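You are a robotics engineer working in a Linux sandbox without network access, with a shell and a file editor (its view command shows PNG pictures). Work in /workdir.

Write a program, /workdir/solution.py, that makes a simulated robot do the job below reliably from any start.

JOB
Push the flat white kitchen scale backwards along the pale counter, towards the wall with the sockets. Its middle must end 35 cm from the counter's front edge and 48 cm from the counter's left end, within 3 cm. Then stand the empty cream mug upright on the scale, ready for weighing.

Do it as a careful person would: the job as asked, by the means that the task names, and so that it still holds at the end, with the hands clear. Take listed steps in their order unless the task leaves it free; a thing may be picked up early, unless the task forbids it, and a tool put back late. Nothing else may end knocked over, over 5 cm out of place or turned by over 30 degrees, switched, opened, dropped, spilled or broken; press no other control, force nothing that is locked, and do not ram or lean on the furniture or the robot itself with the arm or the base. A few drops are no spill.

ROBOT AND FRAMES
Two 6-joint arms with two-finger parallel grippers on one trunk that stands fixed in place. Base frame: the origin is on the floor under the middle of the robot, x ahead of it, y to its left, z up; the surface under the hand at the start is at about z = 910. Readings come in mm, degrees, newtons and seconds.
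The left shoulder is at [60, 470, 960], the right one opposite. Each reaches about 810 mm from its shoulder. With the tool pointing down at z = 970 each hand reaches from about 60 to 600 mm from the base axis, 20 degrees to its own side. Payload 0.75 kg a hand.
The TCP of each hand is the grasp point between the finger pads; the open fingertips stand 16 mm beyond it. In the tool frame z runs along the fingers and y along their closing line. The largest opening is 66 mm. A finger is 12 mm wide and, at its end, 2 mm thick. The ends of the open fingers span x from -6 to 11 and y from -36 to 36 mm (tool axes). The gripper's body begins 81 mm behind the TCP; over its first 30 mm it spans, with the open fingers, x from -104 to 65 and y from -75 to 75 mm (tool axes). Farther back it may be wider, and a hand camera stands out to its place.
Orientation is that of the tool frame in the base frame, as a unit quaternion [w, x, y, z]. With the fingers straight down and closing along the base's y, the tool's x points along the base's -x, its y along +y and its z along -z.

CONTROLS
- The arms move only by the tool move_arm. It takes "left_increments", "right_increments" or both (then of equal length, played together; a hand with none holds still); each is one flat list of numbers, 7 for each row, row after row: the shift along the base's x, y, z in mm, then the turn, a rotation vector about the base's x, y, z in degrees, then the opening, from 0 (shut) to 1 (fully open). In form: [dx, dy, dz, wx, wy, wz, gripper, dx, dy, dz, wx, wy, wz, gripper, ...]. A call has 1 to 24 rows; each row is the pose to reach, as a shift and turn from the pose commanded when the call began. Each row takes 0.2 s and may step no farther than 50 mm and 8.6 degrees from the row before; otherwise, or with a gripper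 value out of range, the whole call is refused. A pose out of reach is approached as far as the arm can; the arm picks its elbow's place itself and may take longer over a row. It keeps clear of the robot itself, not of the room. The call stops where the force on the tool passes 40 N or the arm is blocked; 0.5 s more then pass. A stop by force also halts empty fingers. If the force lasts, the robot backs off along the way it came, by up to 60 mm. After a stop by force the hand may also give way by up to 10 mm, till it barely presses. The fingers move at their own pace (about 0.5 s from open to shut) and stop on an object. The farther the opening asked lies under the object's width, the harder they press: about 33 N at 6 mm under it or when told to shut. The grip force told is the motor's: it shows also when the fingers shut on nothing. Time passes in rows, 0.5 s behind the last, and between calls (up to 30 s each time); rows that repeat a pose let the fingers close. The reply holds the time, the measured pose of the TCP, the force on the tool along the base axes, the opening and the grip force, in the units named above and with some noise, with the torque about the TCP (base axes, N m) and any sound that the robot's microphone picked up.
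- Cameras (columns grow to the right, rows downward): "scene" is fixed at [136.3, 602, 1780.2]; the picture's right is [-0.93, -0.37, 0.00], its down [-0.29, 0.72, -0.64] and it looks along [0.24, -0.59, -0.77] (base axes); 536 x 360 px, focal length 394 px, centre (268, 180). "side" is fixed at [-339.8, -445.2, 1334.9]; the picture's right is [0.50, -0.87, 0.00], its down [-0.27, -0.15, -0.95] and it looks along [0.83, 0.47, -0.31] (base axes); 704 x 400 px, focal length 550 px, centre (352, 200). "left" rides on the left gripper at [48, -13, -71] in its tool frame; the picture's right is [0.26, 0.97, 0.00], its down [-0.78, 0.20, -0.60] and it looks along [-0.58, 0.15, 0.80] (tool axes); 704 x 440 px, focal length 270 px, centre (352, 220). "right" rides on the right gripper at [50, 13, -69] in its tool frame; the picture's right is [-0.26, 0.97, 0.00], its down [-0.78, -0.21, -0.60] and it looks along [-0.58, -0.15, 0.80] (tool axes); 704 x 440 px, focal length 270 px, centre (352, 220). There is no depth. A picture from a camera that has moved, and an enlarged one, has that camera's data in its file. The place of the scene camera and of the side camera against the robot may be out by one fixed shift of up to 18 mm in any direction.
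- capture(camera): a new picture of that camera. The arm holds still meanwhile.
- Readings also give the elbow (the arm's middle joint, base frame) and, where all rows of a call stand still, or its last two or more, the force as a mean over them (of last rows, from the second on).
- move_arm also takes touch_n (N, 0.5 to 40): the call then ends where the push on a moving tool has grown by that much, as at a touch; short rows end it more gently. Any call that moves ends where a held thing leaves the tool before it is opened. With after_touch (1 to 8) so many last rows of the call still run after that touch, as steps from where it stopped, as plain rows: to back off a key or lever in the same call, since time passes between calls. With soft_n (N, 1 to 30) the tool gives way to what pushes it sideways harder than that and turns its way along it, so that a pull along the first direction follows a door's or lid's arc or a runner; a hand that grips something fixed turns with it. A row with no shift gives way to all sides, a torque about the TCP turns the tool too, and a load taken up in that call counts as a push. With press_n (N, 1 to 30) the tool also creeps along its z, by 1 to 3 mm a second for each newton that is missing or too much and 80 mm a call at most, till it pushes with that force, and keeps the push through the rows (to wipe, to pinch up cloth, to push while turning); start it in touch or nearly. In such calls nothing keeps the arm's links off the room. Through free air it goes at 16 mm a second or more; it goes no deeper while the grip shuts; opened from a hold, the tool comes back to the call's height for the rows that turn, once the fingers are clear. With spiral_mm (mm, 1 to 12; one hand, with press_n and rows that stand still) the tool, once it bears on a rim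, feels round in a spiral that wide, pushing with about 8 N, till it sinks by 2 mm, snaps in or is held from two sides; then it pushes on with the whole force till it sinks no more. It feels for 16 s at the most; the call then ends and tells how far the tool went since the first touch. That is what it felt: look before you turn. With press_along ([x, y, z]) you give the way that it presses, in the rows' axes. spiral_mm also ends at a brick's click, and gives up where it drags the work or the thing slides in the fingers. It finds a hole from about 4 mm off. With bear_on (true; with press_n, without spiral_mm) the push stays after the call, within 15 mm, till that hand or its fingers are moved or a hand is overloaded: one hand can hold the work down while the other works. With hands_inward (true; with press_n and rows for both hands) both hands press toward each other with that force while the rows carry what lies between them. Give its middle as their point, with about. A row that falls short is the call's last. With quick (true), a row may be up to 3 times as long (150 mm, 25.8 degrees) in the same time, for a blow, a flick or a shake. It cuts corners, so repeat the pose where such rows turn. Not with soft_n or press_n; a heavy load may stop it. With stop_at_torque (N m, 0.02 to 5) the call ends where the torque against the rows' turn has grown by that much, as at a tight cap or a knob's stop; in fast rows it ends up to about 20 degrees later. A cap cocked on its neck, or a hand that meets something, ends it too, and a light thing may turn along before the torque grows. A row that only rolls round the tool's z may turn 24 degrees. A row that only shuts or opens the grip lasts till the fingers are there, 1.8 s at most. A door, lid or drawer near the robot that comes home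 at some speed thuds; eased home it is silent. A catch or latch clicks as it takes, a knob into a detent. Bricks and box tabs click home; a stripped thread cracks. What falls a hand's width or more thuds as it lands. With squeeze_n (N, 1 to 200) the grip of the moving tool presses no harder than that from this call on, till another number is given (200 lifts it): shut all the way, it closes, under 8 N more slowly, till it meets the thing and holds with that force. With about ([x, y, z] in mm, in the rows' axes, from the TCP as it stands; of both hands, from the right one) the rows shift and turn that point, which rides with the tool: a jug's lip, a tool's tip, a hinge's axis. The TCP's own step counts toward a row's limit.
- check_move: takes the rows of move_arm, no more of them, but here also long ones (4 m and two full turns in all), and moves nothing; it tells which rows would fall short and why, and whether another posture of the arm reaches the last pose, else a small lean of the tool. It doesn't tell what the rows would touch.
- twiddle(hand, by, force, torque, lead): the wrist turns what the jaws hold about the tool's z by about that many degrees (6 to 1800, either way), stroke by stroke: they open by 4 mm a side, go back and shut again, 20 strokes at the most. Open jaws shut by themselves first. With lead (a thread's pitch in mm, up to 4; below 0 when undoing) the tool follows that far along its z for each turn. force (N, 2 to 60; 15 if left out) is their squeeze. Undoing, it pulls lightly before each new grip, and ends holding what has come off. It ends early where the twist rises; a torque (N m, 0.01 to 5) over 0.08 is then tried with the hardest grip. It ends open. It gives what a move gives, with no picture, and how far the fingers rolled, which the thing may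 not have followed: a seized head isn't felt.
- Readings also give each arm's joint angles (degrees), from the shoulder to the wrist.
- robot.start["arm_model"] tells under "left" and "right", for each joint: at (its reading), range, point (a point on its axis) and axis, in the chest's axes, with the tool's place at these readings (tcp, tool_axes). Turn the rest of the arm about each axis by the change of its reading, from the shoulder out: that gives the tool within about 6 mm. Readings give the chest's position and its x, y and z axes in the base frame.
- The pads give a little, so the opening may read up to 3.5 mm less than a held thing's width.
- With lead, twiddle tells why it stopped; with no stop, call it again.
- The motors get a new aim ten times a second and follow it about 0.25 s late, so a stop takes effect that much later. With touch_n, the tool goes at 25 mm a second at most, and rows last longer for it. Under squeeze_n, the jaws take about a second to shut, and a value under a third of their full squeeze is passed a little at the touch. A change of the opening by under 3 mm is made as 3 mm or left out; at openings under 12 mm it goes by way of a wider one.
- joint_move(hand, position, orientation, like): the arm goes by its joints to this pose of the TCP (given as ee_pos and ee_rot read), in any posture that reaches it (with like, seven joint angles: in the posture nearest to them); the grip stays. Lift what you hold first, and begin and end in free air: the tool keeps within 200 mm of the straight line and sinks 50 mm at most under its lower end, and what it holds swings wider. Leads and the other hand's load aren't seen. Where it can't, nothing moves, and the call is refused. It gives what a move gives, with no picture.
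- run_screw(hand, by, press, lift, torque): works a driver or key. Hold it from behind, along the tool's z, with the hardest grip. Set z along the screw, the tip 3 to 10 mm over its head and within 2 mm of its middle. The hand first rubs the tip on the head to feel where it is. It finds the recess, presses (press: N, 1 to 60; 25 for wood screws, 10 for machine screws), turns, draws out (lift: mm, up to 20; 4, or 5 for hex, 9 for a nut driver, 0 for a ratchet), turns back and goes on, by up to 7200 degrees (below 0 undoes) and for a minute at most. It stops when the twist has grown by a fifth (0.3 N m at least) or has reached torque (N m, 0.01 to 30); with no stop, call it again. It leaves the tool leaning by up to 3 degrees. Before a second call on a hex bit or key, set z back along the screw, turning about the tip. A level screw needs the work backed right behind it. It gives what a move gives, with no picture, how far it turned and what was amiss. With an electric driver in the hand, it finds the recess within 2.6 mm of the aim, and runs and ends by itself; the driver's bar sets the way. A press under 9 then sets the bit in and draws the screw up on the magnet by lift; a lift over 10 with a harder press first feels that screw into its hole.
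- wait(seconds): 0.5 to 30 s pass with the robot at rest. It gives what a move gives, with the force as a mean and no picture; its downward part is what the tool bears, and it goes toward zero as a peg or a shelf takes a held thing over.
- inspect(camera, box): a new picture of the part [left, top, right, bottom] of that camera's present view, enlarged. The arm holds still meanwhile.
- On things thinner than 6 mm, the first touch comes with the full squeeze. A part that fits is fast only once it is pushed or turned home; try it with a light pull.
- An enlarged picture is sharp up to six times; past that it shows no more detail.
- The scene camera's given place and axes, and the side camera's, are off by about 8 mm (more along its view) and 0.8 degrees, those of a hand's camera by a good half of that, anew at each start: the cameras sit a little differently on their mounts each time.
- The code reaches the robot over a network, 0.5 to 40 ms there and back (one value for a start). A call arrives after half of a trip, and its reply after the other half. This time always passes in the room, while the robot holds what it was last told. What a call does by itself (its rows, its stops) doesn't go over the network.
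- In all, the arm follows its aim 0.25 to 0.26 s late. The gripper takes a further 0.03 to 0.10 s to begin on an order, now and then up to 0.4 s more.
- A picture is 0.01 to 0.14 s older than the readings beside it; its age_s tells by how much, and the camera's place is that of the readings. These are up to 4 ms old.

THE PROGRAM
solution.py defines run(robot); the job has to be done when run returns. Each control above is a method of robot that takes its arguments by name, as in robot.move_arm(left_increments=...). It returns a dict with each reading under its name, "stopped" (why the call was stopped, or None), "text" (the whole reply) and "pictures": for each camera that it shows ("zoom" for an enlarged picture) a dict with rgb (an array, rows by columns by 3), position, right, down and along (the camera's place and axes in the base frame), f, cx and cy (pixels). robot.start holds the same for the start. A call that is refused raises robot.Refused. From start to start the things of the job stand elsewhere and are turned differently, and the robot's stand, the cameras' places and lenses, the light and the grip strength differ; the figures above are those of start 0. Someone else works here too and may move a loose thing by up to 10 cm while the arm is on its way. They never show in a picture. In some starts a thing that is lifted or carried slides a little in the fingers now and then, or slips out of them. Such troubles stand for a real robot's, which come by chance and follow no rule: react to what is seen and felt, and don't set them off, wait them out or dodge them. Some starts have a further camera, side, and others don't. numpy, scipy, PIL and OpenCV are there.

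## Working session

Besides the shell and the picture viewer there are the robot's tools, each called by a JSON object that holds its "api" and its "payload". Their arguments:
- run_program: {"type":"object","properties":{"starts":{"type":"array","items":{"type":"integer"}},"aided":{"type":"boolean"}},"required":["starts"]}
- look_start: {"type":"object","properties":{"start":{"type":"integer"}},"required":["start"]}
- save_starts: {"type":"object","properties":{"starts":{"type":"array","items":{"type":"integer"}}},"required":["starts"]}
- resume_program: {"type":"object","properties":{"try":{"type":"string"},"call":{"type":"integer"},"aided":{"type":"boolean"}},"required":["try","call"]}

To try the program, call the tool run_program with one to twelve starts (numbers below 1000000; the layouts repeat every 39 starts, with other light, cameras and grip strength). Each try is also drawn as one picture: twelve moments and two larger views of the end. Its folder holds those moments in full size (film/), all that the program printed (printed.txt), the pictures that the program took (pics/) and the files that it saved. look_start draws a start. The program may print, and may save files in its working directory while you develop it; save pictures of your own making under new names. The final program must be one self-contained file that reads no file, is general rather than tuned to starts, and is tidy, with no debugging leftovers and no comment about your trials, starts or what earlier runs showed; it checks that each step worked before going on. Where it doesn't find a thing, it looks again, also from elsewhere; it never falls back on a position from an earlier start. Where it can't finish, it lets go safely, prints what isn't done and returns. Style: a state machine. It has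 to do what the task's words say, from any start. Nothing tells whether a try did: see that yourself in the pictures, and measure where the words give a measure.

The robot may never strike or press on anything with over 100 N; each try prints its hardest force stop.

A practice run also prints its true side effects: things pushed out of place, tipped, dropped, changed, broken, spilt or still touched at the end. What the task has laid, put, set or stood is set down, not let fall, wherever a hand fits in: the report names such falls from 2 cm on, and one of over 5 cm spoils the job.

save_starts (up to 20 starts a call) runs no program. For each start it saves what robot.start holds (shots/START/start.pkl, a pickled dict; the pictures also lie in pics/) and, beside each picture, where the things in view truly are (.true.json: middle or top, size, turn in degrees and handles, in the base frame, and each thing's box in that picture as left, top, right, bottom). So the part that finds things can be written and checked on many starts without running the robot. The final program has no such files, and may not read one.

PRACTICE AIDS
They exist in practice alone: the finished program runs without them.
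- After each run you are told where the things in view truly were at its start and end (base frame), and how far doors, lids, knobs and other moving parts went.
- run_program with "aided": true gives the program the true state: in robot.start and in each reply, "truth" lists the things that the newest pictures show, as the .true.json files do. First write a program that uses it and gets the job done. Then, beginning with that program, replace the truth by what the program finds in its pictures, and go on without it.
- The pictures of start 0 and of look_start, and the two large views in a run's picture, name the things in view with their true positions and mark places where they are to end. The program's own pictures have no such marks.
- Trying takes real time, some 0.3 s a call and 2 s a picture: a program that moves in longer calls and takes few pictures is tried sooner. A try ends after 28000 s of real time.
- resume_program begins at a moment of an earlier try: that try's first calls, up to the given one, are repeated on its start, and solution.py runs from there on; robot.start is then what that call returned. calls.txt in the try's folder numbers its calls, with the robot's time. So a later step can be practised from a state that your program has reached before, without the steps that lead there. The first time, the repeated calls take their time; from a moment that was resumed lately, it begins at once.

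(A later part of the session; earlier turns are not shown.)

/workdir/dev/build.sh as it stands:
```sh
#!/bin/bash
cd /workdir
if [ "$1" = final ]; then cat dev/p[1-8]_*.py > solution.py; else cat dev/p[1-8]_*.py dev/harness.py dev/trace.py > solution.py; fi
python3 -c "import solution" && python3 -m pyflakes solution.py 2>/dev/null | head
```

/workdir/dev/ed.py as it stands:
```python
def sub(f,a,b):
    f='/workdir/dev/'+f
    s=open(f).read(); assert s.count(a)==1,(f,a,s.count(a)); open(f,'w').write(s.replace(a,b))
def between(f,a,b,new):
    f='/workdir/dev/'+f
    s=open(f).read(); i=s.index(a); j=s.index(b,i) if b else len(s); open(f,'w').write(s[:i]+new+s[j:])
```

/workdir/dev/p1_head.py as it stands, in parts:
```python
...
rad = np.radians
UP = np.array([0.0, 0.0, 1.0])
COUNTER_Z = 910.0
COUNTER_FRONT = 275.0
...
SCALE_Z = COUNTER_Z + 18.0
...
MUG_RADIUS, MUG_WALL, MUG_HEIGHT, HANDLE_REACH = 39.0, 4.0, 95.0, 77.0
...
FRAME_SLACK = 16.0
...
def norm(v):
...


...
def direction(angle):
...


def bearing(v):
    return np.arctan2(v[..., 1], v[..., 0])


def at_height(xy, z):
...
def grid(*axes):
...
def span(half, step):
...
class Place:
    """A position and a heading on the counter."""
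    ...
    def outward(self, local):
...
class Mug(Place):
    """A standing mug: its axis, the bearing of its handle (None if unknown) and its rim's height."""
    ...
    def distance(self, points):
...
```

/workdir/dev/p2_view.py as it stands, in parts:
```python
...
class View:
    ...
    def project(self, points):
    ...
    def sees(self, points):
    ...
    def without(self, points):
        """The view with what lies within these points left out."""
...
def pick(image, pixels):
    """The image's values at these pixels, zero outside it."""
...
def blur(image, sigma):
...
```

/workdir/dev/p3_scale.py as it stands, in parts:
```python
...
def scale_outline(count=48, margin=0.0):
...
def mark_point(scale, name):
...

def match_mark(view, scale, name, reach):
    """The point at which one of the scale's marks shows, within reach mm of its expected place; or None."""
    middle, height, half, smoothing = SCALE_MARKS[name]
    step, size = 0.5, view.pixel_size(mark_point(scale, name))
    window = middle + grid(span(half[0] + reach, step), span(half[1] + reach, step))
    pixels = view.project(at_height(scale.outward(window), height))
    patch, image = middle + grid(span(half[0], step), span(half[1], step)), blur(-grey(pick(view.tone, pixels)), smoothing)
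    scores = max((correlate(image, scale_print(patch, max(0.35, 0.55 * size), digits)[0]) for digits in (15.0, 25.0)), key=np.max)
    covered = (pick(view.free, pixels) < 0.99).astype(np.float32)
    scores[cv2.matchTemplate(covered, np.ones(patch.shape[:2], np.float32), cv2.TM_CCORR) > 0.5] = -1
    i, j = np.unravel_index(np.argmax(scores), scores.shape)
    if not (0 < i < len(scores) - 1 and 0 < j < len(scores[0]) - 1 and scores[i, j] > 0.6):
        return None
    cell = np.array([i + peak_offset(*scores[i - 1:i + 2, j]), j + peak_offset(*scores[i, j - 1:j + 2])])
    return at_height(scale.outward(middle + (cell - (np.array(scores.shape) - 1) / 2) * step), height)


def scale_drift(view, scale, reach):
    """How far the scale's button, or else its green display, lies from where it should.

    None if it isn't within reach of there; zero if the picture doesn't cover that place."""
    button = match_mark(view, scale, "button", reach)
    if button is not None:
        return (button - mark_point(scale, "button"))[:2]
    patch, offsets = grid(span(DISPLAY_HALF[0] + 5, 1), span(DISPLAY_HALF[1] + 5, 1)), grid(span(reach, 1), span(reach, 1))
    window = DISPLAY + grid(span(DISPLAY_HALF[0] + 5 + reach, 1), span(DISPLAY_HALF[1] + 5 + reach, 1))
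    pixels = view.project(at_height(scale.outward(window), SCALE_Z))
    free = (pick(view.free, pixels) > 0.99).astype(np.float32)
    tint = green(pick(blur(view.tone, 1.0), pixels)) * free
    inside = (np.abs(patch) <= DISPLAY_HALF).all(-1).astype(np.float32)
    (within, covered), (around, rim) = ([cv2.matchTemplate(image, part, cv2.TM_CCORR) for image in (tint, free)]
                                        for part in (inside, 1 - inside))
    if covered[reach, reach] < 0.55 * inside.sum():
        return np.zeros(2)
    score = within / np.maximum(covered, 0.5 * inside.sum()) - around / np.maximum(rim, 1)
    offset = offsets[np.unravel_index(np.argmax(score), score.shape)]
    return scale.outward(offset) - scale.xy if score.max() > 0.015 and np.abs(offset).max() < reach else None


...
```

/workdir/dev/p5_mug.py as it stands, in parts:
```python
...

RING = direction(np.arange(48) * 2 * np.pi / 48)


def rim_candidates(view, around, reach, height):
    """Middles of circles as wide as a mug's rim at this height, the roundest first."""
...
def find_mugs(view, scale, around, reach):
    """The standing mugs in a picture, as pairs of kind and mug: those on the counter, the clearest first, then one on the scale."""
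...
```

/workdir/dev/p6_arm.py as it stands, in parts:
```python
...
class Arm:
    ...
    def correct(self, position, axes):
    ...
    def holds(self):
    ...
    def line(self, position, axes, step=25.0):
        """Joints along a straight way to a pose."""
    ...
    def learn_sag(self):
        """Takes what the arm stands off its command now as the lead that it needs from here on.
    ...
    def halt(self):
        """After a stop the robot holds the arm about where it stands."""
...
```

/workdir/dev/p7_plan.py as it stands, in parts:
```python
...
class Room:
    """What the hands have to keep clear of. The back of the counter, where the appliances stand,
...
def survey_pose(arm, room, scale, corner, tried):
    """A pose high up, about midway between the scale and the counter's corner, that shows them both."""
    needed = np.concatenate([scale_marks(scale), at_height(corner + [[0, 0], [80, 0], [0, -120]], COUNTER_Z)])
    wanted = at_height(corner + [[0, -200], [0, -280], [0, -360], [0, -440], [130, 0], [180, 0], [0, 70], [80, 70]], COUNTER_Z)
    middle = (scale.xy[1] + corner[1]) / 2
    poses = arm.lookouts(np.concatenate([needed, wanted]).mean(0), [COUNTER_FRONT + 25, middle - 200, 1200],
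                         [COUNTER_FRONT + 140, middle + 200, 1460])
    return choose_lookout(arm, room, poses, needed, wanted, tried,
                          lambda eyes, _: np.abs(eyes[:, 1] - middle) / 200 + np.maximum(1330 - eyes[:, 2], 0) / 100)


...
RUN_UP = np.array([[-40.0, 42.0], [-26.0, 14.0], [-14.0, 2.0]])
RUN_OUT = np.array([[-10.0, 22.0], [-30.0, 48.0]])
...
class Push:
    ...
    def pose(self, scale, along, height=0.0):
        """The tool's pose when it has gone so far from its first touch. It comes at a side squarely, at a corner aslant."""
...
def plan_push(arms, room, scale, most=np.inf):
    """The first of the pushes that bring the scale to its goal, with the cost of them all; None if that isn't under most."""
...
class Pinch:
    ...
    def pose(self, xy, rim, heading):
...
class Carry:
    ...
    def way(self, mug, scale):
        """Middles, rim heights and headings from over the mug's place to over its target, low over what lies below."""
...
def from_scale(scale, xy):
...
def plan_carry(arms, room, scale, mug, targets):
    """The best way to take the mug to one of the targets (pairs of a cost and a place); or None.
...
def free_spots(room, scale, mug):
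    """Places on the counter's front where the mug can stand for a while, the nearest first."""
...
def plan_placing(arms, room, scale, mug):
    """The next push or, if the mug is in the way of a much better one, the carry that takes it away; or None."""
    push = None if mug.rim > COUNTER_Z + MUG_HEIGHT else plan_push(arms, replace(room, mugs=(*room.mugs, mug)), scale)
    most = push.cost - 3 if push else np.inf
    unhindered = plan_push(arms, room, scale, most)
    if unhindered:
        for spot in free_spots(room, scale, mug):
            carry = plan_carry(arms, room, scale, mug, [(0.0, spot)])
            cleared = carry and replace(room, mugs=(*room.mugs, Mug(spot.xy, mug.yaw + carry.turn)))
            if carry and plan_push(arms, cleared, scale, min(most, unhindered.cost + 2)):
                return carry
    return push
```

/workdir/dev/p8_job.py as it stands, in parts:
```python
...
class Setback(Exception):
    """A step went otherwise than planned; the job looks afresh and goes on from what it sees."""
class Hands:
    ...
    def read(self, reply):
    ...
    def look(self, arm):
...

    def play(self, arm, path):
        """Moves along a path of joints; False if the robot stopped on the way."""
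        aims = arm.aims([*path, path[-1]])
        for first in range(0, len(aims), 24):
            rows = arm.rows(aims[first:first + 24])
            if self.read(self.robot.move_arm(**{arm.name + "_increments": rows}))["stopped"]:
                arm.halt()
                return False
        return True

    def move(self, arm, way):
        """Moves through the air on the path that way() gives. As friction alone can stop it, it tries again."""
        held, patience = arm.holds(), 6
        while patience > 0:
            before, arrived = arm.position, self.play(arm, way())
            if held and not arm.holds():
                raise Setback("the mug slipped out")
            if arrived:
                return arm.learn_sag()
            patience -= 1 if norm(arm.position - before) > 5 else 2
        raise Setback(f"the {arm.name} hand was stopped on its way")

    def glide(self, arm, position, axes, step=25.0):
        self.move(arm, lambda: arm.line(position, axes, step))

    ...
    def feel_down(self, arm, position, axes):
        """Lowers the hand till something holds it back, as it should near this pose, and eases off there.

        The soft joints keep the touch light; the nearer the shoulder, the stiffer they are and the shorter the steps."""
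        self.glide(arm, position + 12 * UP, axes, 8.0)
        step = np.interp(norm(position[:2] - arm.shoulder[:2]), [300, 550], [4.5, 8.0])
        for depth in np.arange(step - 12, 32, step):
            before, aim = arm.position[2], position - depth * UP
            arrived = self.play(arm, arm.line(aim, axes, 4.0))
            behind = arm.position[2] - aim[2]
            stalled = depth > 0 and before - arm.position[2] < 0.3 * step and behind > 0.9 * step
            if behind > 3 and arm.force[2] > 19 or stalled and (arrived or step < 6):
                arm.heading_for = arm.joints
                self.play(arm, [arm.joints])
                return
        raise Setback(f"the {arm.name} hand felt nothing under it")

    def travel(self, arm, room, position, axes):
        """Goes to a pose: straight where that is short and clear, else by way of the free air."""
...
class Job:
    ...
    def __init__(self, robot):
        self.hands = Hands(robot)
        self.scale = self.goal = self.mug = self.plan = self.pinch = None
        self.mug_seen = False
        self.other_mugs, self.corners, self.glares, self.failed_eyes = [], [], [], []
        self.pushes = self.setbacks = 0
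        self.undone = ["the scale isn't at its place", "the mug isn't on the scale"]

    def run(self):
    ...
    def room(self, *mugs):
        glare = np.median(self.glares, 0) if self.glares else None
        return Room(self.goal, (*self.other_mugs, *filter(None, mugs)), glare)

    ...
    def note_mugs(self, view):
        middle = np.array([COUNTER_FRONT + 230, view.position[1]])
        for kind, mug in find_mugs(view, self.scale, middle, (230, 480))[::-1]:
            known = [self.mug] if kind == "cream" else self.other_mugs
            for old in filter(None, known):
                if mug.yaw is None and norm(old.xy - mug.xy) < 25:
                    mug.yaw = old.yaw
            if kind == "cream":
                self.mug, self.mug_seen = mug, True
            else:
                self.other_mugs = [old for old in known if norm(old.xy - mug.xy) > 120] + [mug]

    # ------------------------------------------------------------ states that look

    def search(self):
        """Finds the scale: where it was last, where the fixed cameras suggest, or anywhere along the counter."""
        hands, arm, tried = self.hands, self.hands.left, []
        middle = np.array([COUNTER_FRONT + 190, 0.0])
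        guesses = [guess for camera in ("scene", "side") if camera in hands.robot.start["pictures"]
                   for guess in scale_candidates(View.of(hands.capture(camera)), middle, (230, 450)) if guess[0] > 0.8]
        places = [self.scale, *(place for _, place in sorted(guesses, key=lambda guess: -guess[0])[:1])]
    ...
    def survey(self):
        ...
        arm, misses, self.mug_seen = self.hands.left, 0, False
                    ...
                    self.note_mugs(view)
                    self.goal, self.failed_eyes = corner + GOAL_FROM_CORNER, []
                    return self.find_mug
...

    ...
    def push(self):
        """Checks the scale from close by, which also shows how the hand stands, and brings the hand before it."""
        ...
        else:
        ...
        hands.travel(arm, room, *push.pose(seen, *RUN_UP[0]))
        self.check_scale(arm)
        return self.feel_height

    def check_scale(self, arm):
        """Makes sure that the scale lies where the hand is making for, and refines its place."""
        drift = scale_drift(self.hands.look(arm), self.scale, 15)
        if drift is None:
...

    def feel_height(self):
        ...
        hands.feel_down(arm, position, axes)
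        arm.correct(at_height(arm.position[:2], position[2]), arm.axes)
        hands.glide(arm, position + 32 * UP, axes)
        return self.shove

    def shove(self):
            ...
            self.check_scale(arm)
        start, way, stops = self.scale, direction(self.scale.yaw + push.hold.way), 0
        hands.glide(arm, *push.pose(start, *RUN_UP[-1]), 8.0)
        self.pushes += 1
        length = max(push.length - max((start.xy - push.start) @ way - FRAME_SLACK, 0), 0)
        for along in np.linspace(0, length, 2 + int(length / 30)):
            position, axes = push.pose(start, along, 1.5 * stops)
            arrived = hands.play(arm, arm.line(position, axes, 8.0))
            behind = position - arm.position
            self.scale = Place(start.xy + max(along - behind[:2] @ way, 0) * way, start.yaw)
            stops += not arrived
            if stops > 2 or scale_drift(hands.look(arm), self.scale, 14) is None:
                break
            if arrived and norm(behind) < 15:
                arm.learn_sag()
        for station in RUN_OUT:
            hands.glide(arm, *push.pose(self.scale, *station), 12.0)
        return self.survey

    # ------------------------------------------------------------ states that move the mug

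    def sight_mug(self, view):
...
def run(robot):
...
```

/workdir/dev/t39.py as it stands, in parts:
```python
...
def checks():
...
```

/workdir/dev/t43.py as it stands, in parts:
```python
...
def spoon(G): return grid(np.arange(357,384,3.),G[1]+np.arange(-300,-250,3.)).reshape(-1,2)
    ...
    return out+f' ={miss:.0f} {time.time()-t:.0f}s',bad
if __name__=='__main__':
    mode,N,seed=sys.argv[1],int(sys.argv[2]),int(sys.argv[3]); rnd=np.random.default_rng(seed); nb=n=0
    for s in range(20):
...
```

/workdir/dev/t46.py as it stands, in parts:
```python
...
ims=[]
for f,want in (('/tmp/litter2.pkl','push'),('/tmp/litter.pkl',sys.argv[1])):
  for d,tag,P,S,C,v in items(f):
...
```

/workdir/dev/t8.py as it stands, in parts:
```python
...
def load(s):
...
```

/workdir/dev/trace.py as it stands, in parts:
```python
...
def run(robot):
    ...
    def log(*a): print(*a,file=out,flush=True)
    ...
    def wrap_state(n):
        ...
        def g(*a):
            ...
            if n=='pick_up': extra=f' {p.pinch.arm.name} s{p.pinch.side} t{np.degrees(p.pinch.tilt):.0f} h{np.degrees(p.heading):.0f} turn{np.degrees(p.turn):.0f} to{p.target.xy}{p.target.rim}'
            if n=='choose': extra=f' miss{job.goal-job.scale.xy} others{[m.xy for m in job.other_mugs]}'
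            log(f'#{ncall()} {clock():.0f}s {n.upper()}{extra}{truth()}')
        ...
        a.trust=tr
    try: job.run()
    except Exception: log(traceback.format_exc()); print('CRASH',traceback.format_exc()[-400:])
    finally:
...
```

View /workdir/v/a.png

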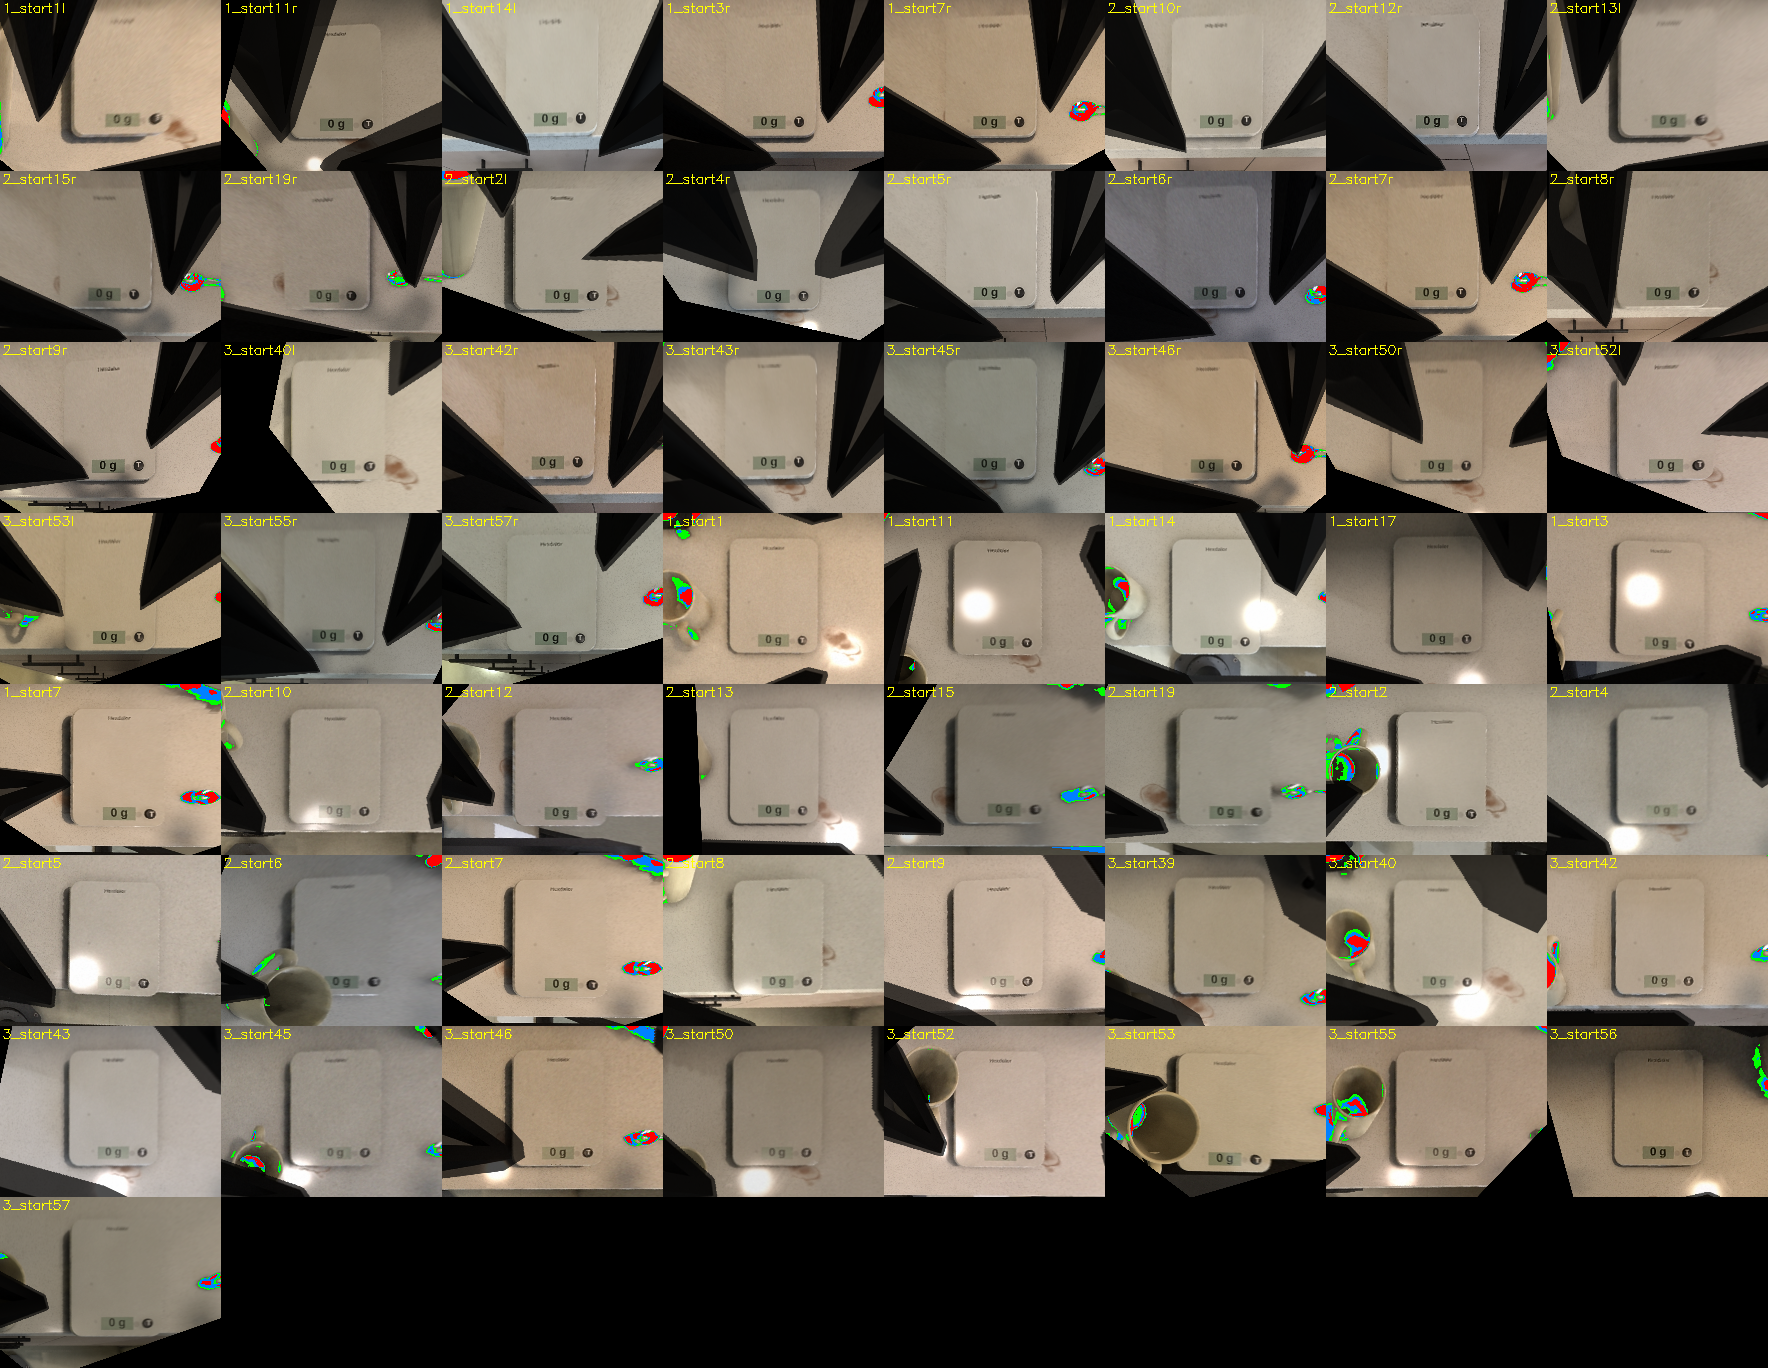

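```bash
cd /workdir; sed -i "s#for f,want in (('/tmp/litter2.pkl','push'),('/tmp/litter.pkl',sys.argv\[1\])):#for f,want in (('/tmp/litter.pkl',sys.argv[1]),):#" dev/t46.py; python3 dev/t46.py survey
```

```text
(no output)
```

View /workdir/v/a.png

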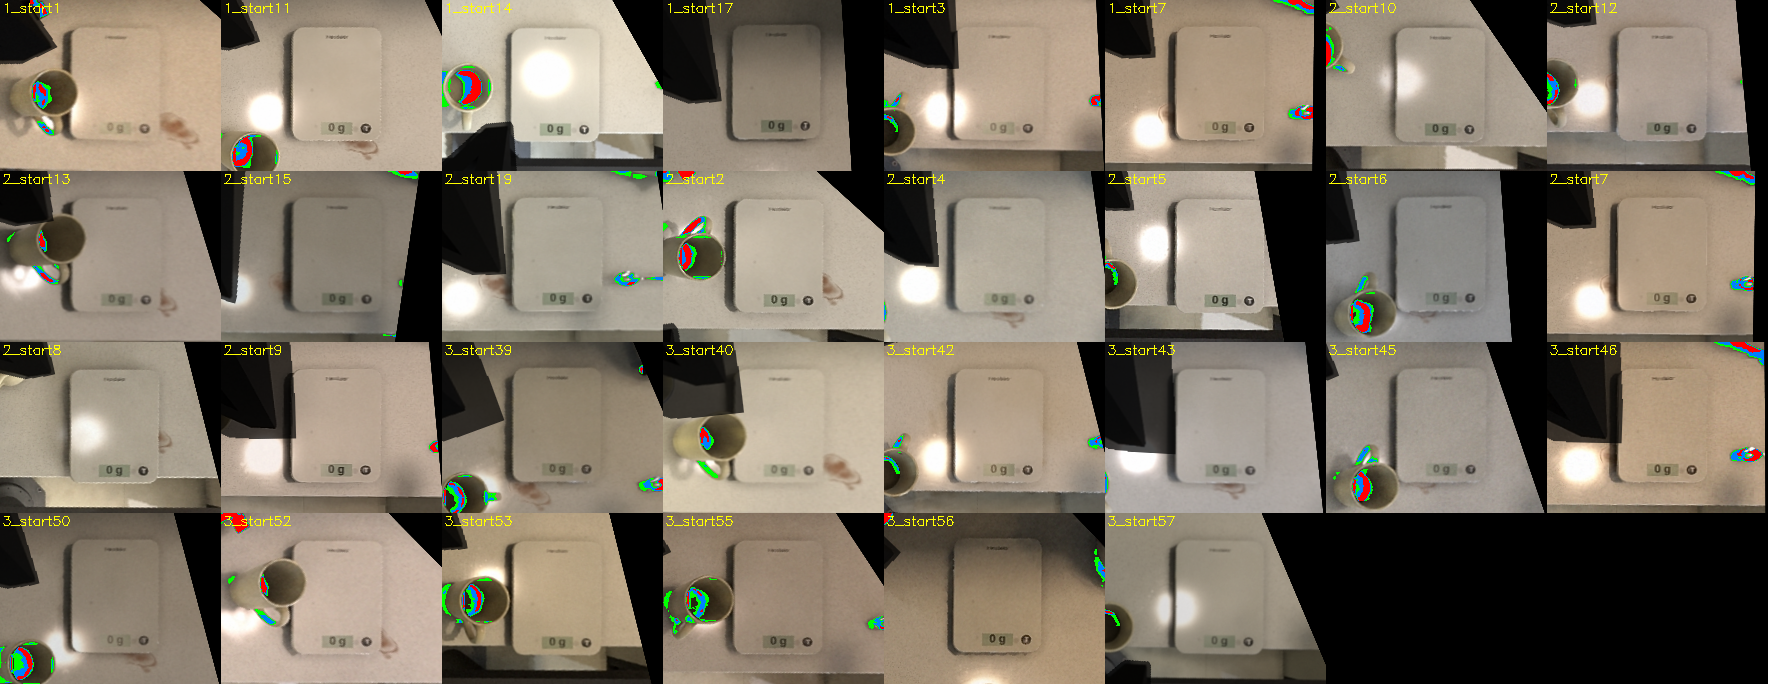

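```bash
cd /workdir; cat > /tmp/e2.py <<'EOF'
import sys; sys.path.insert(0,'dev')
from ed import *
sub('p3_scale.py','def match_mark(view, scale, name, reach):','def match_mark(view, scale, name, reach, least=0.6):')
sub('p3_scale.py','and scores[i, j] > 0.6):','and scores[i, j] > least):')
sub('p3_scale.py','''    None if it isn't within reach of there; zero if the picture doesn't cover that place."""
    button = match_mark(view, scale, "button", reach)''','''    None if it isn't within reach of there; zero if the picture covers neither place."""
    button = match_mark(view, scale, "button", reach, 0.7)''')
sub('p3_scale.py','''        return np.zeros(2)
''','''        return None if view.sees(mark_point(scale, "button") + at_height(22 * RING, 0.0)).all() else np.zeros(2)
''')
sub('p5_mug.py','''RING = direction(np.arange(48) * 2 * np.pi / 48)


''','')
sub('p1_head.py','''def bearing(v):''','''RING = direction(np.arange(48) * 2 * np.pi / 48)


def bearing(v):''')
s=open('dev/p5_mug.py').read()
s+='''

def find_litter(view, scale, mugs):
    """Points of the small dark things that lie round the scale. Stains are brown and hardly show in the red."""
    view = view.without(at_height(scale.outward(scale_outline(margin=14)), [[COUNTER_Z], [SCALE_Z]]))
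    for mug in mugs:
        view = view.without(at_height(mug.xy + (HANDLE_REACH + 10) * RING, [[mug.rim], [COUNTER_Z]]))
    cells = at_height(scale.outward(grid(span(190, 2), span(190, 2))), COUNTER_Z + 5)
    seen = view.sees(cells) & (cells[..., 0] > COUNTER_FRONT + 35)
    red = pick(blur(view.tone[..., 0], 0.7), view.project(cells)) * seen
    return cells[seen & (cv2.morphologyEx(red, cv2.MORPH_BLACKHAT, np.ones((23, 23))) > 0.38)][::3, :2]
'''
open('dev/p5_mug.py','w').write(s)
sub('p8_job.py','''        self.other_mugs, self.corners, self.glares, self.failed_eyes = [], [], [], []''','''        self.other_mugs, self.litter, self.corners, self.glares, self.failed_eyes = [], [], [], [], []''')
sub('p8_job.py','*filter(None, mugs)), glare)','*filter(None, mugs)), glare, self.litter)')
sub('p8_job.py','''                    self.goal, self.failed_eyes = corner''','''                    self.litter = find_litter(view, self.scale, self.room(self.mug).mugs)
                    self.goal, self.failed_eyes = corner''')
sub('p7_plan.py','''[0, 70], [80, 70]], COUNTER_Z)
''','''[0, 70], [80, 70]], COUNTER_Z)
    wanted = np.concatenate([wanted, at_height(scale.outward([[-130, -140], [-40, -150]]), COUNTER_Z)])
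''')
EOF
python3 /tmp/e2.py
cat > dev/t47.py <<'EOF'
exec(open('dev/t39.py').read().split("if __name__")[0])
n=0
for d,i,h,k,S,e,v in checks():
    r=scale_drift(v,S,15); n+=1
    if norm(e)>25 or r is None or norm(r)==0 or norm(r)>9: print(d,i,h,k,e,r,'JUMP' if norm(e)>25 else '')
print(n)
EOF
python3 dev/t47.py; python3 dev/tr.py 013_start42 0 200 h | head -30
```

```text
011_start11 19 r h-36 t0 0 [-4.5 -4.4] [13.9 -5.2] 
011_start3 58 r h0 t18 0 [ 0.6 -8.7] [-10.3   6.6] 
011_start7 17 r h36 t12 0 [-13.7   3.3] [ 8.8 -3. ] 
011_start7 115 r h54 t12 0 [-25.4   3.9] [ 8.7 -4.8] JUMP
011_start7 154 r h0 t12 0 [-17.5  -6.6] [-11.1  12.8] 
011_start7 184 r h0 t12 0 [-17.7  -8.2] [-5.7  7.6] 
012_start10 15 r h0 t12 0 [ 1.3 -9.7] [-12.2   4.6] 
012_start12 16 r h30 t6 0 [-53.   47.4] None JUMP
012_start12 18 r h30 t6 1 [-77.   68.4] None JUMP
012_start12 36 r h54 t6 0 [0.2 6.1] None 
012_start13 110 r h-30 t36 0 [ 5.9 -3.5] None 
012_start2 21 l h-48 t30 0 [ -5.9 -10. ] None 
012_start2 33 l h-48 t30 3 [ -3.9 -13. ] [0. 0.] 
012_start2 60 r h0 t12 1 [1.2 0.1] [0. 0.] 
012_start2 68 r h0 t12 2 [1.2 0.1] [0. 0.] 
012_start4 16 r h0 t12 0 [-7.6 -2.3] [10.   1.9] 
012_start4 18 r h0 t12 1 [-7.6 -1.3] [0. 0.] 
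012_start4 27 r h0 t12 2 [-7.6 -1.3] [0. 0.] 
012_start5 17 r h30 t12 1 [0.  4.4] [0. 0.] 
012_start5 50 r h0 t12 0 [-1.3  1. ] [4.8 7.7] 
012_start5 52 r h0 t12 1 [0.2 2.6] [0. 0.] 
012_start8 66 r h0 t12 3 [-0.9  4.7] [0. 0.] 
013_start39 19 r h42 t0 0 [-0.3 65.3] None JUMP
013_start40 49 l h-60 t30 0 [3.1 1. ] [-10.2  13.9] 
013_start40 98 r h0 t18 3 [-5.3  2.6] [0. 0.] 
013_start42 20 r h30 t12 0 [ 3.2 55.9] None JUMP
013_start42 22 r h30 t12 1 [ 0.5 53.8] None JUMP
013_start43 15 r h30 t12 0 [32.2 20.5] [-3.9 -0.6] JUMP
013_start43 17 r h30 t12 1 [49.1 29.7] None JUMP
013_start43 25 r h30 t12 2 [47.1 26.7] None JUMP
013_start43 27 r h30 t12 3 [47.1 26.7] None JUMP
013_start45 17 r h36 t6 0 [ 69.3 -25.5] None JUMP
013_start46 66 r h0 t18 3 [-0.3 -5.9] [0. 0.] 
013_start53 24 l h0 t12 1 [-26.6  63.4] None JUMP
013_start56 15 r h30 t36 0 [ 26.7 -58.9] None JUMP
013_start56 17 r h30 t36 1 [ 39.7 -88.9] None JUMP
013_start56 24 r h30 t36 2 [ 39.7 -88.9] None JUMP
013_start56 26 r h30 t36 3 [ 39.7 -88.9] None JUMP
013_start56 73 l h-60 t6 0 [ 1.7 -4.4] [-12.3   4.6] 
013_start56 108 l h0 t24 1 [-2.6 -7.7] [0. 0.] 
013_start56 116 l h0 t24 2 [-2.6 -7.7] [0. 0.] 
013_start56 118 l h0 t24 3 [-2.6 -7.7] [0. 0.] 
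013_start57 91 r h0 t18 1 [ 1.  -1.5] [0. 0.] 
262
#0 0s SEARCH |TS[398. -190.]0 TM[302.6 31.7] z910.0 t0
#7 11s SURVEY |TS[398. -190.]0 d[11.7 -2.4]-1.1 TM[302.6 31.7] z910.0 t0
#13 22s CHOOSE miss[229.6 63.3] others[([440.5, 215.3])] |TS[398. -190.]0 d[5.4 -3.4]0.2 TM[302.6 31.7] z910.0 t0 d[8.9 -3.8]0
#13 22s PUSH right hold30 tilt12 shift[116. 42.4] |TS[398. -190.]0 d[5.4 -3.4]0.2 TM[302.6 31.7] z910.0 t0 d[8.9 -3.8]0
 !! Setback("the scale isn't before the fingers")
#22 39s SURVEY |TS[392. -252.]0 d[0.5 53.8]0.2 TM[302.6 31.7] z910.0 t0 d[8.9 -3.8]0
#26 49s CHOOSE miss[235.5 127.1] others[([439. , 222.1])] |TS[392. -252.]0 d[6.4 2.7]0.3 TM[302.6 31.7] z910.0 t0 d[7.4 2.9]3
#26 49s PUSH right hold54 tilt12 shift[153.6 126.7] |TS[392. -252.]0 d[6.4 2.7]0.3 TM[302.6 31.7] z910.0 t0 d[7.4 2.9]3
 #47 mv r at[312 -317 932] err[-14 -12 -1] F[8 5 5] BIG sag[1 0 0 -1 -1 1] STOP stopped in row 4 (right hand): the force on the tool passed its limit 
 #49 mv r at[323 -307 931] err[-25 -20 -3] F[10 6 2] BIG sag[1 0 0 -1 -1 1] STOP stopped in row 4 (right hand): the force on the tool passed its limit 
 #51 mv r at[345 -285 931] err[-25 -16 -5] F[10 5 5] BIG sag[1 0 0 -1 -1 1] STOP stopped in row 6 (right hand): the force on the tool passed its limit 
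#53 82s SURVEY |TS[433. -215.]-1 d[0.8 -2.6]1.3 TM[302.6 31.7] z910.0 t0 d[7.4 2.9]3
#57 92s CHOOSE miss[193.8 88.3] others[([437.5, 219.9])] |TS[433. -215.]-1 d[6.5 0.6]-0.1 TM[302.6 31.7] z910.0 t0 d[7.4 2.2]0
#57 92s PUSH right hold36 tilt6 shift[139.2 63.4] |TS[433. -215.]-1 d[6.5 0.6]-0.1 TM[302.6 31.7] z910.0 t0 d[7.4 2.2]0
 #81 mv r at[376 -256 933] err[-5 -2 -0] F[6 4 3] STOP stopped in row 5 (right hand): the force on the tool passed its limit 
 #83 mv r at[398 -242 933] err[-6 1 -2] F[11 8 4] STOP stopped in row 5 (right hand): the force on the tool passed its limit 
 #85 mv r at[407 -237 932] err[-21 -4 -3] F[9 6 3] BIG sag[0 0 -0 -0 -1 1] STOP stopped in row 3 (right hand): the force on the tool passed its limit 
#87 126s SURVEY |TS[506. -182.]-6 d[-2.1 -0.9]4.9 TM[302.6 31.7] z910.0 t0 d[7.4 2.2]0
#91 135s CHOOSE miss[120.4 53.7] others[([443.5, 219.3])] |TS[506. -182.]-6 d[14.9 2.6]-0.4 TM[302.6 31.7] z910.0 t0 d[13.4 4.5]0
#91 135s PUSH right hold42 tilt12 shift[65.6 29.2] |TS[506. -182.]-6 d[14.9 2.6]-0.4 TM[302.6 31.7] z910.0 t0 d[13.4 4.5]0
#120 167s SURVEY |TS[573. -158.]-10 d[-2.1 1.]3.6 TM[302.6 31.7] z910.0 t0 d[13.4 4.5]0
#124 177s CHOOSE miss[53.7 26.9] others[([436. , 214.1])] |TS[573. -158.]-10 d[7.5 -2.3]-0.4 TM[302.6 31.7] z910.0 t0 d[7.4 0.9]0
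#124 177s PUSH right hold48 tilt12 shift[54.2 25.8] |TS[573. -158.]-10 d[7.5 -2.3]-0.4 TM[302.6 31.7] z910.0 t0 d[7.4 0.9]0
#153 207s SURVEY |TS[627. -135.]-13 d[-0.2 -1.7]2.6 TM[302.6 31.7] z910.0 t0 d[7.4 0.9]0
#162 228s CHOOSE miss[-1. 4.9] others[([298. , 31.8]), ([437.5, 221.])] |TS[627. -135.]-13 d[8.3 3.3]0.5 TM[302.6 31.7] z910.0 t0 d[7.4 6.3]-3
#164 238s END |TS[627. -135.]-13 d[8.3 3.3]0.5 TM[302.6 31.7] z910.0 t0 d[7.4 6.3]-3
```

```bash
cd /workdir; cat > dev/t48.py <<'EOF'
exec(open('dev/data.py').read())
R=[]
for d in sorted(sum([glob.glob(f'runs/{r}_*') for r in sys.argv[1:]],[])):
    L=pickle.load(open(d+'/log.pkl','rb')); last=None
    for i,(name,k,r) in enumerate(L):
        if name=='mark':
            cam=L[i+1][1].get('camera')
            if k['tag']=='feel_height': last=k['errors'][cam][0][2]
            elif k['tag']=='shove' and last is not None: R.append((last-k['errors'][cam][0][2],d[5:])); last=None
R.sort(); print([round(r[0]) for r in R]); print(R[:3],R[-6:])
EOF
python3 dev/t48.py 012 013; python3 dev/tr.py 013_start43 15 30 s
```

```text
[-6, -3, -2, -2, -1, -1, 0, 0, 0, 0, 1, 1, 1, 1, 1, 1, 1, 1, 1, 2, 2, 2, 2, 2, 3, 3, 3, 4, 4, 4, 4, 4, 4, 4, 4, 5, 5, 5, 5, 5, 5, 5, 6, 6, 6, 7, 8, 10, 23]
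[(np.float64(-5.921795541310303), '012_start4'), (np.float64(-2.590065407009888), '012_start2'), (np.float64(-1.6331255539071208), '013_start56')] [(np.float64(6.13636206657975), '013_start45'), (np.float64(6.355360019017553), '012_start19'), (np.float64(6.525409097976535), '013_start42'), (np.float64(8.129200720363087), '012_start19'), (np.float64(10.419585642492166), '013_start56'), (np.float64(22.605027617807536), '013_start43')]
 #15 pic right |TS[430. -157.]0 d[32.2 20.5]0.3
#15 28s FEEL_HEIGHT |TS[430. -157.]0 d[28.1 18.7]0.3
 #16 mv r at[338 -219 949] err[-2 -1 -1] F[-3 -3 6] w65 
 #17 pic right |TS[409. -168.]0 d[49.1 29.7]0.3
 #18 mv r at[339 -219 949] err[-1 -1 10] F[-8 -6 30] w65 
 #19 mv r at[339 -219 950] err[-1 -1 16] F[-4 -1 3] w65 BIG sag[0 1 -0 -0 -1 0] STOP stopped in row 3 (right hand): the force on the tool passed its limit 
 #20 mv r at[341 -218 950] err[0 -0 21] F[-0 -0 -5] w65 BIG sag[0 1 -0 -0 -1 0] STOP stopped in row 3 (right hand): the force on the tool passed its limit 
 #21 mv r at[342 -217 949] err[2 0 27] F[0 1 4] w65 BIG sag[0 1 -0 -0 -1 0] STOP stopped in row 4 (right hand): the force on the tool passed its limit 
 #22 mv r at[343 -216 950] err[1 0 0] F[-16 -14 24] w65 
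 #23 mv r at[347 -212 949] err[6 5 -9] F[1 0 -8] w65 
#23 36s SHOVE |TS[411. -165.]1 d[47.1 26.7]-0.7
 #24 mv r at[332 -226 975] err[0 -0 -0] F[10 8 -0] w65 
 #25 pic right |TS[411. -165.]1 d[47.1 26.7]-0.7
 #26 mv r at[339 -217 946] err[-2 -1 -1] F[1 -0 5] w65 
 #27 pic right |TS[411. -165.]1 d[47.1 26.7]-0.7
 #28 mv r at[352 -206 937] err[1 1 1] F[-8 -7 -0] w65 
 #29 mv r at[358 -197 933] err[-1 0 -0] F[-8 -9 -2] w65 
 #30 pic right |TS[411. -165.]1 d[47.1 26.7]-0.7
```

```bash
cd /workdir; cat > /tmp/e3.py <<'EOF'
import sys; sys.path.insert(0,'dev')
from ed import *
between('p8_job.py','    def play(self, arm, path):','    def glide(',
'''    def play(self, arm, path):
        """Moves along a path of joints; False if the robot stopped on the way."""
        held, aims, stopped = arm.holds(), arm.aims([*path, path[-1]]), None
        while aims and not stopped:
            rows, aims = arm.rows(aims[:24]), aims[24:]
            stopped = self.read(self.robot.move_arm(**{arm.name + "_increments": rows}))["stopped"]
        if stopped:
            arm.halt()
        if held and not arm.holds():
            raise Setback("the mug slipped out")
        return not stopped

    def move(self, arm, way):
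        """Moves through the air on the path that way() gives. As friction alone can stop it, it tries again."""
        patience = 6
        while patience > 0:
            before = arm.position
            if self.play(arm, way()):
                return arm.learn_sag()
            patience -= 1 if norm(arm.position - before) > 5 else 2
        raise Setback(f"the {arm.name} hand was stopped on its way")

''')
between('p8_job.py','        self.glide(arm, position + 12 * UP, axes, 8.0)\n','        raise Setback(f"the {arm.name} hand felt nothing',
'''        step = np.interp(norm(position[:2] - arm.shoulder[:2]), [300, 550], [4.5, 8.0])
        for k, depth in enumerate(np.arange(-12, 32, step)):
            before, aim = arm.position[2], position - depth * UP
            arrived = self.play(arm, arm.line(aim, axes, 4.0 if k else 8.0))
            behind = arm.position[2] - aim[2]
            stalled = depth > 0 and before - arm.position[2] < 0.3 * step and behind > 0.9 * step
            if behind > (3 if k else 6) and arm.force[2] > 19 or stalled and (arrived or step < 6):
                arm.heading_for = arm.joints
                self.play(arm, [arm.joints])
                return
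            if arrived and not k:
                arm.learn_sag()
''')
between('p8_job.py','        for kind, mug in find_mugs(view, self.scale, middle','    # ------------------------------------------------------------ states that look',
'''        for kind, mug in find_mugs(view, self.scale, middle, (230, 480))[::-1]:
            for old in self.room(self.mug).mugs:
                if mug.yaw is None and norm(old.xy - mug.xy) < 25:
                    mug.yaw = old.yaw
            if kind == "cream":
                self.mug, self.mug_seen = mug, True
                self.other_mugs = [old for old in self.other_mugs if norm(old.xy - mug.xy) > MUG_RADIUS]
            elif not self.mug or norm(self.mug.xy - mug.xy) > MUG_RADIUS:
                self.other_mugs = [old for old in self.other_mugs if norm(old.xy - mug.xy) > 120] + [mug]

''')
sub('p8_job.py','''        self.check_scale(arm)
        return self.feel_height

    def check_scale(self, arm):''','''        self.check_scale(arm, 20)
        return self.feel_height

    def check_scale(self, arm, reach=15):''')
sub('p8_job.py','scale_drift(self.hands.look(arm), self.scale, 15)','scale_drift(self.hands.look(arm), self.scale, reach)')
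sub('p8_job.py','''        arm.correct(at_height(arm.position[:2], position[2]), arm.axes)
''','''        if arm.position[2] > position[2] + 14:
            hands.glide(arm, arm.position + 30 * UP, axes)
            raise Setback("the fingers came down on something")
        arm.correct(at_height(arm.position[:2], position[2]), arm.axes)
''')
between('p8_job.py','        start, way, stops = self.scale','        for station in RUN_OUT',
'''        start, way, stops = self.scale, direction(self.scale.yaw + push.hold.way), 0
        hands.glide(arm, *push.pose(start, *RUN_UP[-1]), 8.0)
        self.pushes += 1
        length = max(push.length - max((start.xy - push.start) @ way - FRAME_SLACK, 0), 0)
        strokes = list(np.linspace(0, length, 2 + int(length / 30)))
        while strokes and stops < 6:
            before, (position, axes) = arm.position, push.pose(start, strokes[0], 1.5 * min(stops, 2))
            arrived = hands.play(arm, arm.line(position, axes, 8.0))
            behind = position - arm.position
            self.scale = Place(start.xy + max(strokes[0] - behind[:2] @ way, 0) * way, start.yaw)
            drift = scale_drift(hands.look(arm), self.scale, 14)
            if drift is None or norm(drift - (drift @ way) * way) > 10:
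                break
            if not arrived:
                stops += 1 if norm(arm.position - before) > 4 else 3
            elif norm(behind) < 15:
                arm.learn_sag()
            if arrived or behind[:2] @ way < 8:
                del strokes[0]
''')
sub('trace.py',"    try: job.run()\n","""    global scale_drift
    drift_=scale_drift
    def scale_drift(*a):
        d=drift_(*a); log('    drift',d); return d
    try: job.run()
""")
sub('trace.py',"others{[m.xy for m in job.other_mugs]}'","others{[m.xy for m in job.other_mugs]} lit{len(job.litter)}'")
EOF
python3 /tmp/e3.py; dev/build.sh; (OMP_NUM_THREADS=1 python3 dev/t43.py mug 2 1 > /tmp/mc_mug.txt 2>&1 &) ; OMP_NUM_THREADS=1 timeout 560 python3 dev/t43.py slip 2 1 > /tmp/mc_slip.txt 2>&1; grep -v '^ok' /tmp/mc_mug.txt /tmp/mc_slip.txt; wc -l /tmp/mc_*.txt
```

```text
/tmp/mc_mug.txt:TOTAL 0 40
/tmp/mc_slip.txt:TOTAL 0 40
   41 /tmp/mc_mug.txt
   21 /tmp/mc_none.txt
   61 /tmp/mc_s.txt
   41 /tmp/mc_slip.txt
  164 total
```

```bash
cd /workdir; cut -c1-150 /tmp/mc_slip.txt | head -42; grep -c clear /tmp/mc_mug.txt; grep BAD /tmp/mc_s.txt; python3 -m pyflakes solution.py | head; grep -n "def shove" -A32 dev/p8_job.py
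```

```text
ok  0 G-180 S[484. -73.]0  r42t18L90 r42t18L76 R33 slip R33 =4 1s 
ok  0 G-180 S[484. -73.]0  r42t18L90 r54t18L72 R33 slip =3 1s 
ok  1 G-130 S[443. 104.]0  clear l-66t24L137 r0t18L93 L6 slip L6 R36 =13 56s 
ok  1 G-130 S[443. 104.]0  clear l-66t24L137 r0t18L77 L6 slip R39 =14 50s 
ok  2 G-130 S[416.  70.]0  l-48t30L126 r0t18L111 L6 slip L6 R39 =7 24s 
ok  2 G-130 S[416.  70.]0  l-48t30L126 r0t18L105 L6 slip R42 =3 12s 
ok  3 G-130 S[398. -60.]0  r0t18L119 r42t18L124 R39 slip =2 3s 
ok  3 G-130 S[398. -60.]0  r0t18L119 r42t18L121 R39 slip =11 3s 
ok  4 G-130 S[462. -10.]0  r0t18L147 r36t18L18 L6 slip R39 =1 11s 
ok  4 G-130 S[462. -10.]0  r0t18L147 r30t18L20 L6 slip R39 =1 10s 
ok  5 G-130 S[370. -35.]0  r0t18L193 r42t18L79 R39 slip R39 =2 3s 
ok  5 G-130 S[370. -35.]0  r0t18L193 r42t18L73 R39 slip R39 =5 3s 
ok  6 G-130 S[451. -71.]0  r0t18L46 r42t18L76 r48t18L73 R39 slip R39 =4 2s 
ok  6 G-130 S[451. -71.]0  r0t18L46 r36t18L80 r48t18L72 R39 slip =3 2s 
ok  7 G-130 S[ 425. -100.]0  r0t18L19 r0t18L18 r42t18L120 r48t18L80 R39 slip R39 =7 4s 
ok  7 G-130 S[ 425. -100.]0  r0t18L19 r0t18L17 r0t18L14 r36t18L117 r54t18L77 R39 slip R39 =7 5s 
ok  8 G-130 S[370.  51.]0  l-54t24L81 r-42t18L20 r0t18L111 r0t18L70 L12 slip R42 =3 11s 
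ok  8 G-130 S[370.  51.]0  l-54t24L81 r-42t18L16 r0t18L102 r0t18L71 L12 slip L12 R39 =6 21s 
ok  9 G-180 S[408. -52.]0  r0t18L124 r36t18L109 R33 slip =10 2s 
ok  9 G-180 S[408. -52.]0  r0t18L124 r42t18L107 R33 slip R33 =8 3s 
ok  10 G-130 S[392.   6.]0  r0t18L165 r0t18L68 L6 slip R39 =13 13s 
ok  10 G-130 S[392.   6.]0  r0t18L165 r0t18L70 L6 slip R42 =14 14s 
ok  11 G-130 S[467.  23.]0  r0t18L137 l-60t42L41 R39 slip =6 5s 
ok  11 G-130 S[467.  23.]0  r0t18L137 l-60t42L40 R39 slip =11 6s 
ok  12 G-180 S[363. -90.]0  r30t18L209 r36t18L68 R36 slip R36 =7 1s 
ok  12 G-180 S[363. -90.]0  r30t18L209 r48t18L75 R33 slip =4 1s 
ok  13 G-130 S[439.  63.]0  clear l-54t24L100 r-30t24L33 r0t18L80 L6 slip R39 =6 83s 
ok  13 G-130 S[439.  63.]0  clear l-54t24L100 r-24t24L36 r0t18L79 L6 slip R42 =7 81s 
ok  14 G70 S[366. -41.]0  l0t18L169 r36t36L102 L48 slip L48 =8 19s 
ok  14 G70 S[366. -41.]0  l0t18L169 r30t42L99 L45 slip L45 =11 19s 
ok  15 G-180 S[ 422. -110.]0  r42t18L163 r54t18L69 R36 slip R36 =6 1s 
ok  15 G-180 S[ 422. -110.]0  r42t18L163 r48t18L72 R33 slip R33 =5 1s 
ok  16 G-180 S[419. -59.]0  r24t18L146 r42t18L71 R33 slip R33 =2 1s 
ok  16 G-180 S[419. -59.]0  r24t18L146 r24t18L76 R36 slip R36 =6 1s 
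ok  17 G70 S[559. -23.]0  r30t42L72 L48 slip L48 =4 18s 
ok  17 G70 S[559. -23.]0  r30t42L72 L48 slip L48 =2 18s 
ok  18 G-130 S[370. -68.]0  r0t18L132 r36t18L72 r48t18L74 R39 slip R39 =11 3s 
ok  18 G-130 S[370. -68.]0  r0t18L132 r42t18L70 r48t18L76 R39 slip =3 2s 
ok  19 G-180 S[ 417. -133.]0  r48t18L239 NONE R33 slip R33 =13 2s 
ok  19 G-180 S[ 417. -133.]0  r48t18L239 r0t18L15 R33 slip R33 =3 2s 
TOTAL 0 40
4
BAD 5 G-130 S[430.  36.]9  NONE =200 44s  MISS[197.  -36.2]
BAD 14 G70 S[414.   2.]1  NONE =213 4s  MISS[213.3  -1.5]
BAD 17 G70 S[632. -37.]1  NONE =37 10s  MISS[-5.2 36.9]
310:    def shove(self):
311-        """Slides the scale in short strokes, for as long as a look after each shows that it goes along."""
312-        hands, push, arm = self.hands, self.plan, self.plan.arm
313-        for station in RUN_UP[:-1]:
314-            hands.glide(arm, *push.pose(self.scale, *station), 12.0)
315-            self.check_scale(arm)
316-        start, way, stops = self.scale, direction(self.scale.yaw + push.hold.way), 0
317-        hands.glide(arm, *push.pose(start, *RUN_UP[-1]), 8.0)
318-        self.pushes += 1
319-        length = max(push.length - max((start.xy - push.start) @ way - FRAME_SLACK, 0), 0)
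320-        strokes = list(np.linspace(0, length, 2 + int(length / 30)))
321-        while strokes and stops < 6:
322-            before, (position, axes) = arm.position, push.pose(start, strokes[0], 1.5 * min(stops, 2))
323-            arrived = hands.play(arm, arm.line(position, axes, 8.0))
324-            behind = position - arm.position
325-            self.scale = Place(start.xy + max(strokes[0] - behind[:2] @ way, 0) * way, start.yaw)
326-            drift = scale_drift(hands.look(arm), self.scale, 14)
327-            if drift is None or norm(drift - (drift @ way) * way) > 10:
328-                break
329-            if not arrived:
330-                stops += 1 if norm(arm.position - before) > 4 else 3
331-            elif norm(behind) < 15:
332-                arm.learn_sag()
333-            if arrived or behind[:2] @ way < 8:
334-                del strokes[0]
335-        for station in RUN_OUT:
336-            hands.glide(arm, *push.pose(self.scale, *station), 12.0)
337-        return self.survey
338-
339-    # ------------------------------------------------------------ states that move the mug
340-
341-    def sight_mug(self, view):
342-        """Refines the mug's place and the hand's pose from a close picture; False if the mug doesn't show."""
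python3.13: No module named pyflakes
```

```bash
cd /workdir; cat > /tmp/d1.py <<'EOF'
exec(open('dev/t43.py').read().split("if __name__=='__main__':\n    mode")[0])
for s,x,dy,yaw in ((5,430,36,9),(14,414,2,1)):
    arms,S0,G,M,B=load(s); S=Place(np.array([x,G[1]+dy]),rad(yaw))
    print(s,'G',G,'M',M.xy-[0,G[1]],np.degrees(M.yaw),'B',B.xy-[0,G[1]],np.degrees(B.yaw),'gap',M.distance(at_height(S.outward(scale_outline(96)),SCALE_Z)).min(),from_scale(S,M.xy)-39)
    R=Room(G,(B,),None,spoon(G))
    p=plan_push(arms,R,S); print(' unhindered',p and (p.arm.name,np.degrees(p.hold.yaw),p.length,p.cost))
    for spot in free_spots(R,S,M):
        c=plan_carry(arms,R,S,M,[(0.,spot)])
        q=c and plan_push(arms,replace(R,mugs=(B,Mug(spot.xy,M.yaw+c.turn))),S)
        print('  ',spot.xy-[0,G[1]],c and round(c.cost,1),q and round(q.cost,1))
EOF
OMP_NUM_THREADS=1 python3 /tmp/d1.py
```

```text
5 G [ 627. -130.] M [324.1 190.7] 7.0 B [430. 296.] 90.0 gap 45.97687309988751 45.33995836928423
 unhindered ('right', np.float64(-29.999999999999996), np.float64(130.25397255837487), np.float64(2.088970475018037))
14 G [627.  70.] M [362. 133.] -180.0 B [430. 281.] 90.0 gap 23.25940830138164 7.887573200226001
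 unhindered ('left', np.float64(0.0), np.float64(200.05205349925325), np.float64(2.092891066074371))
```

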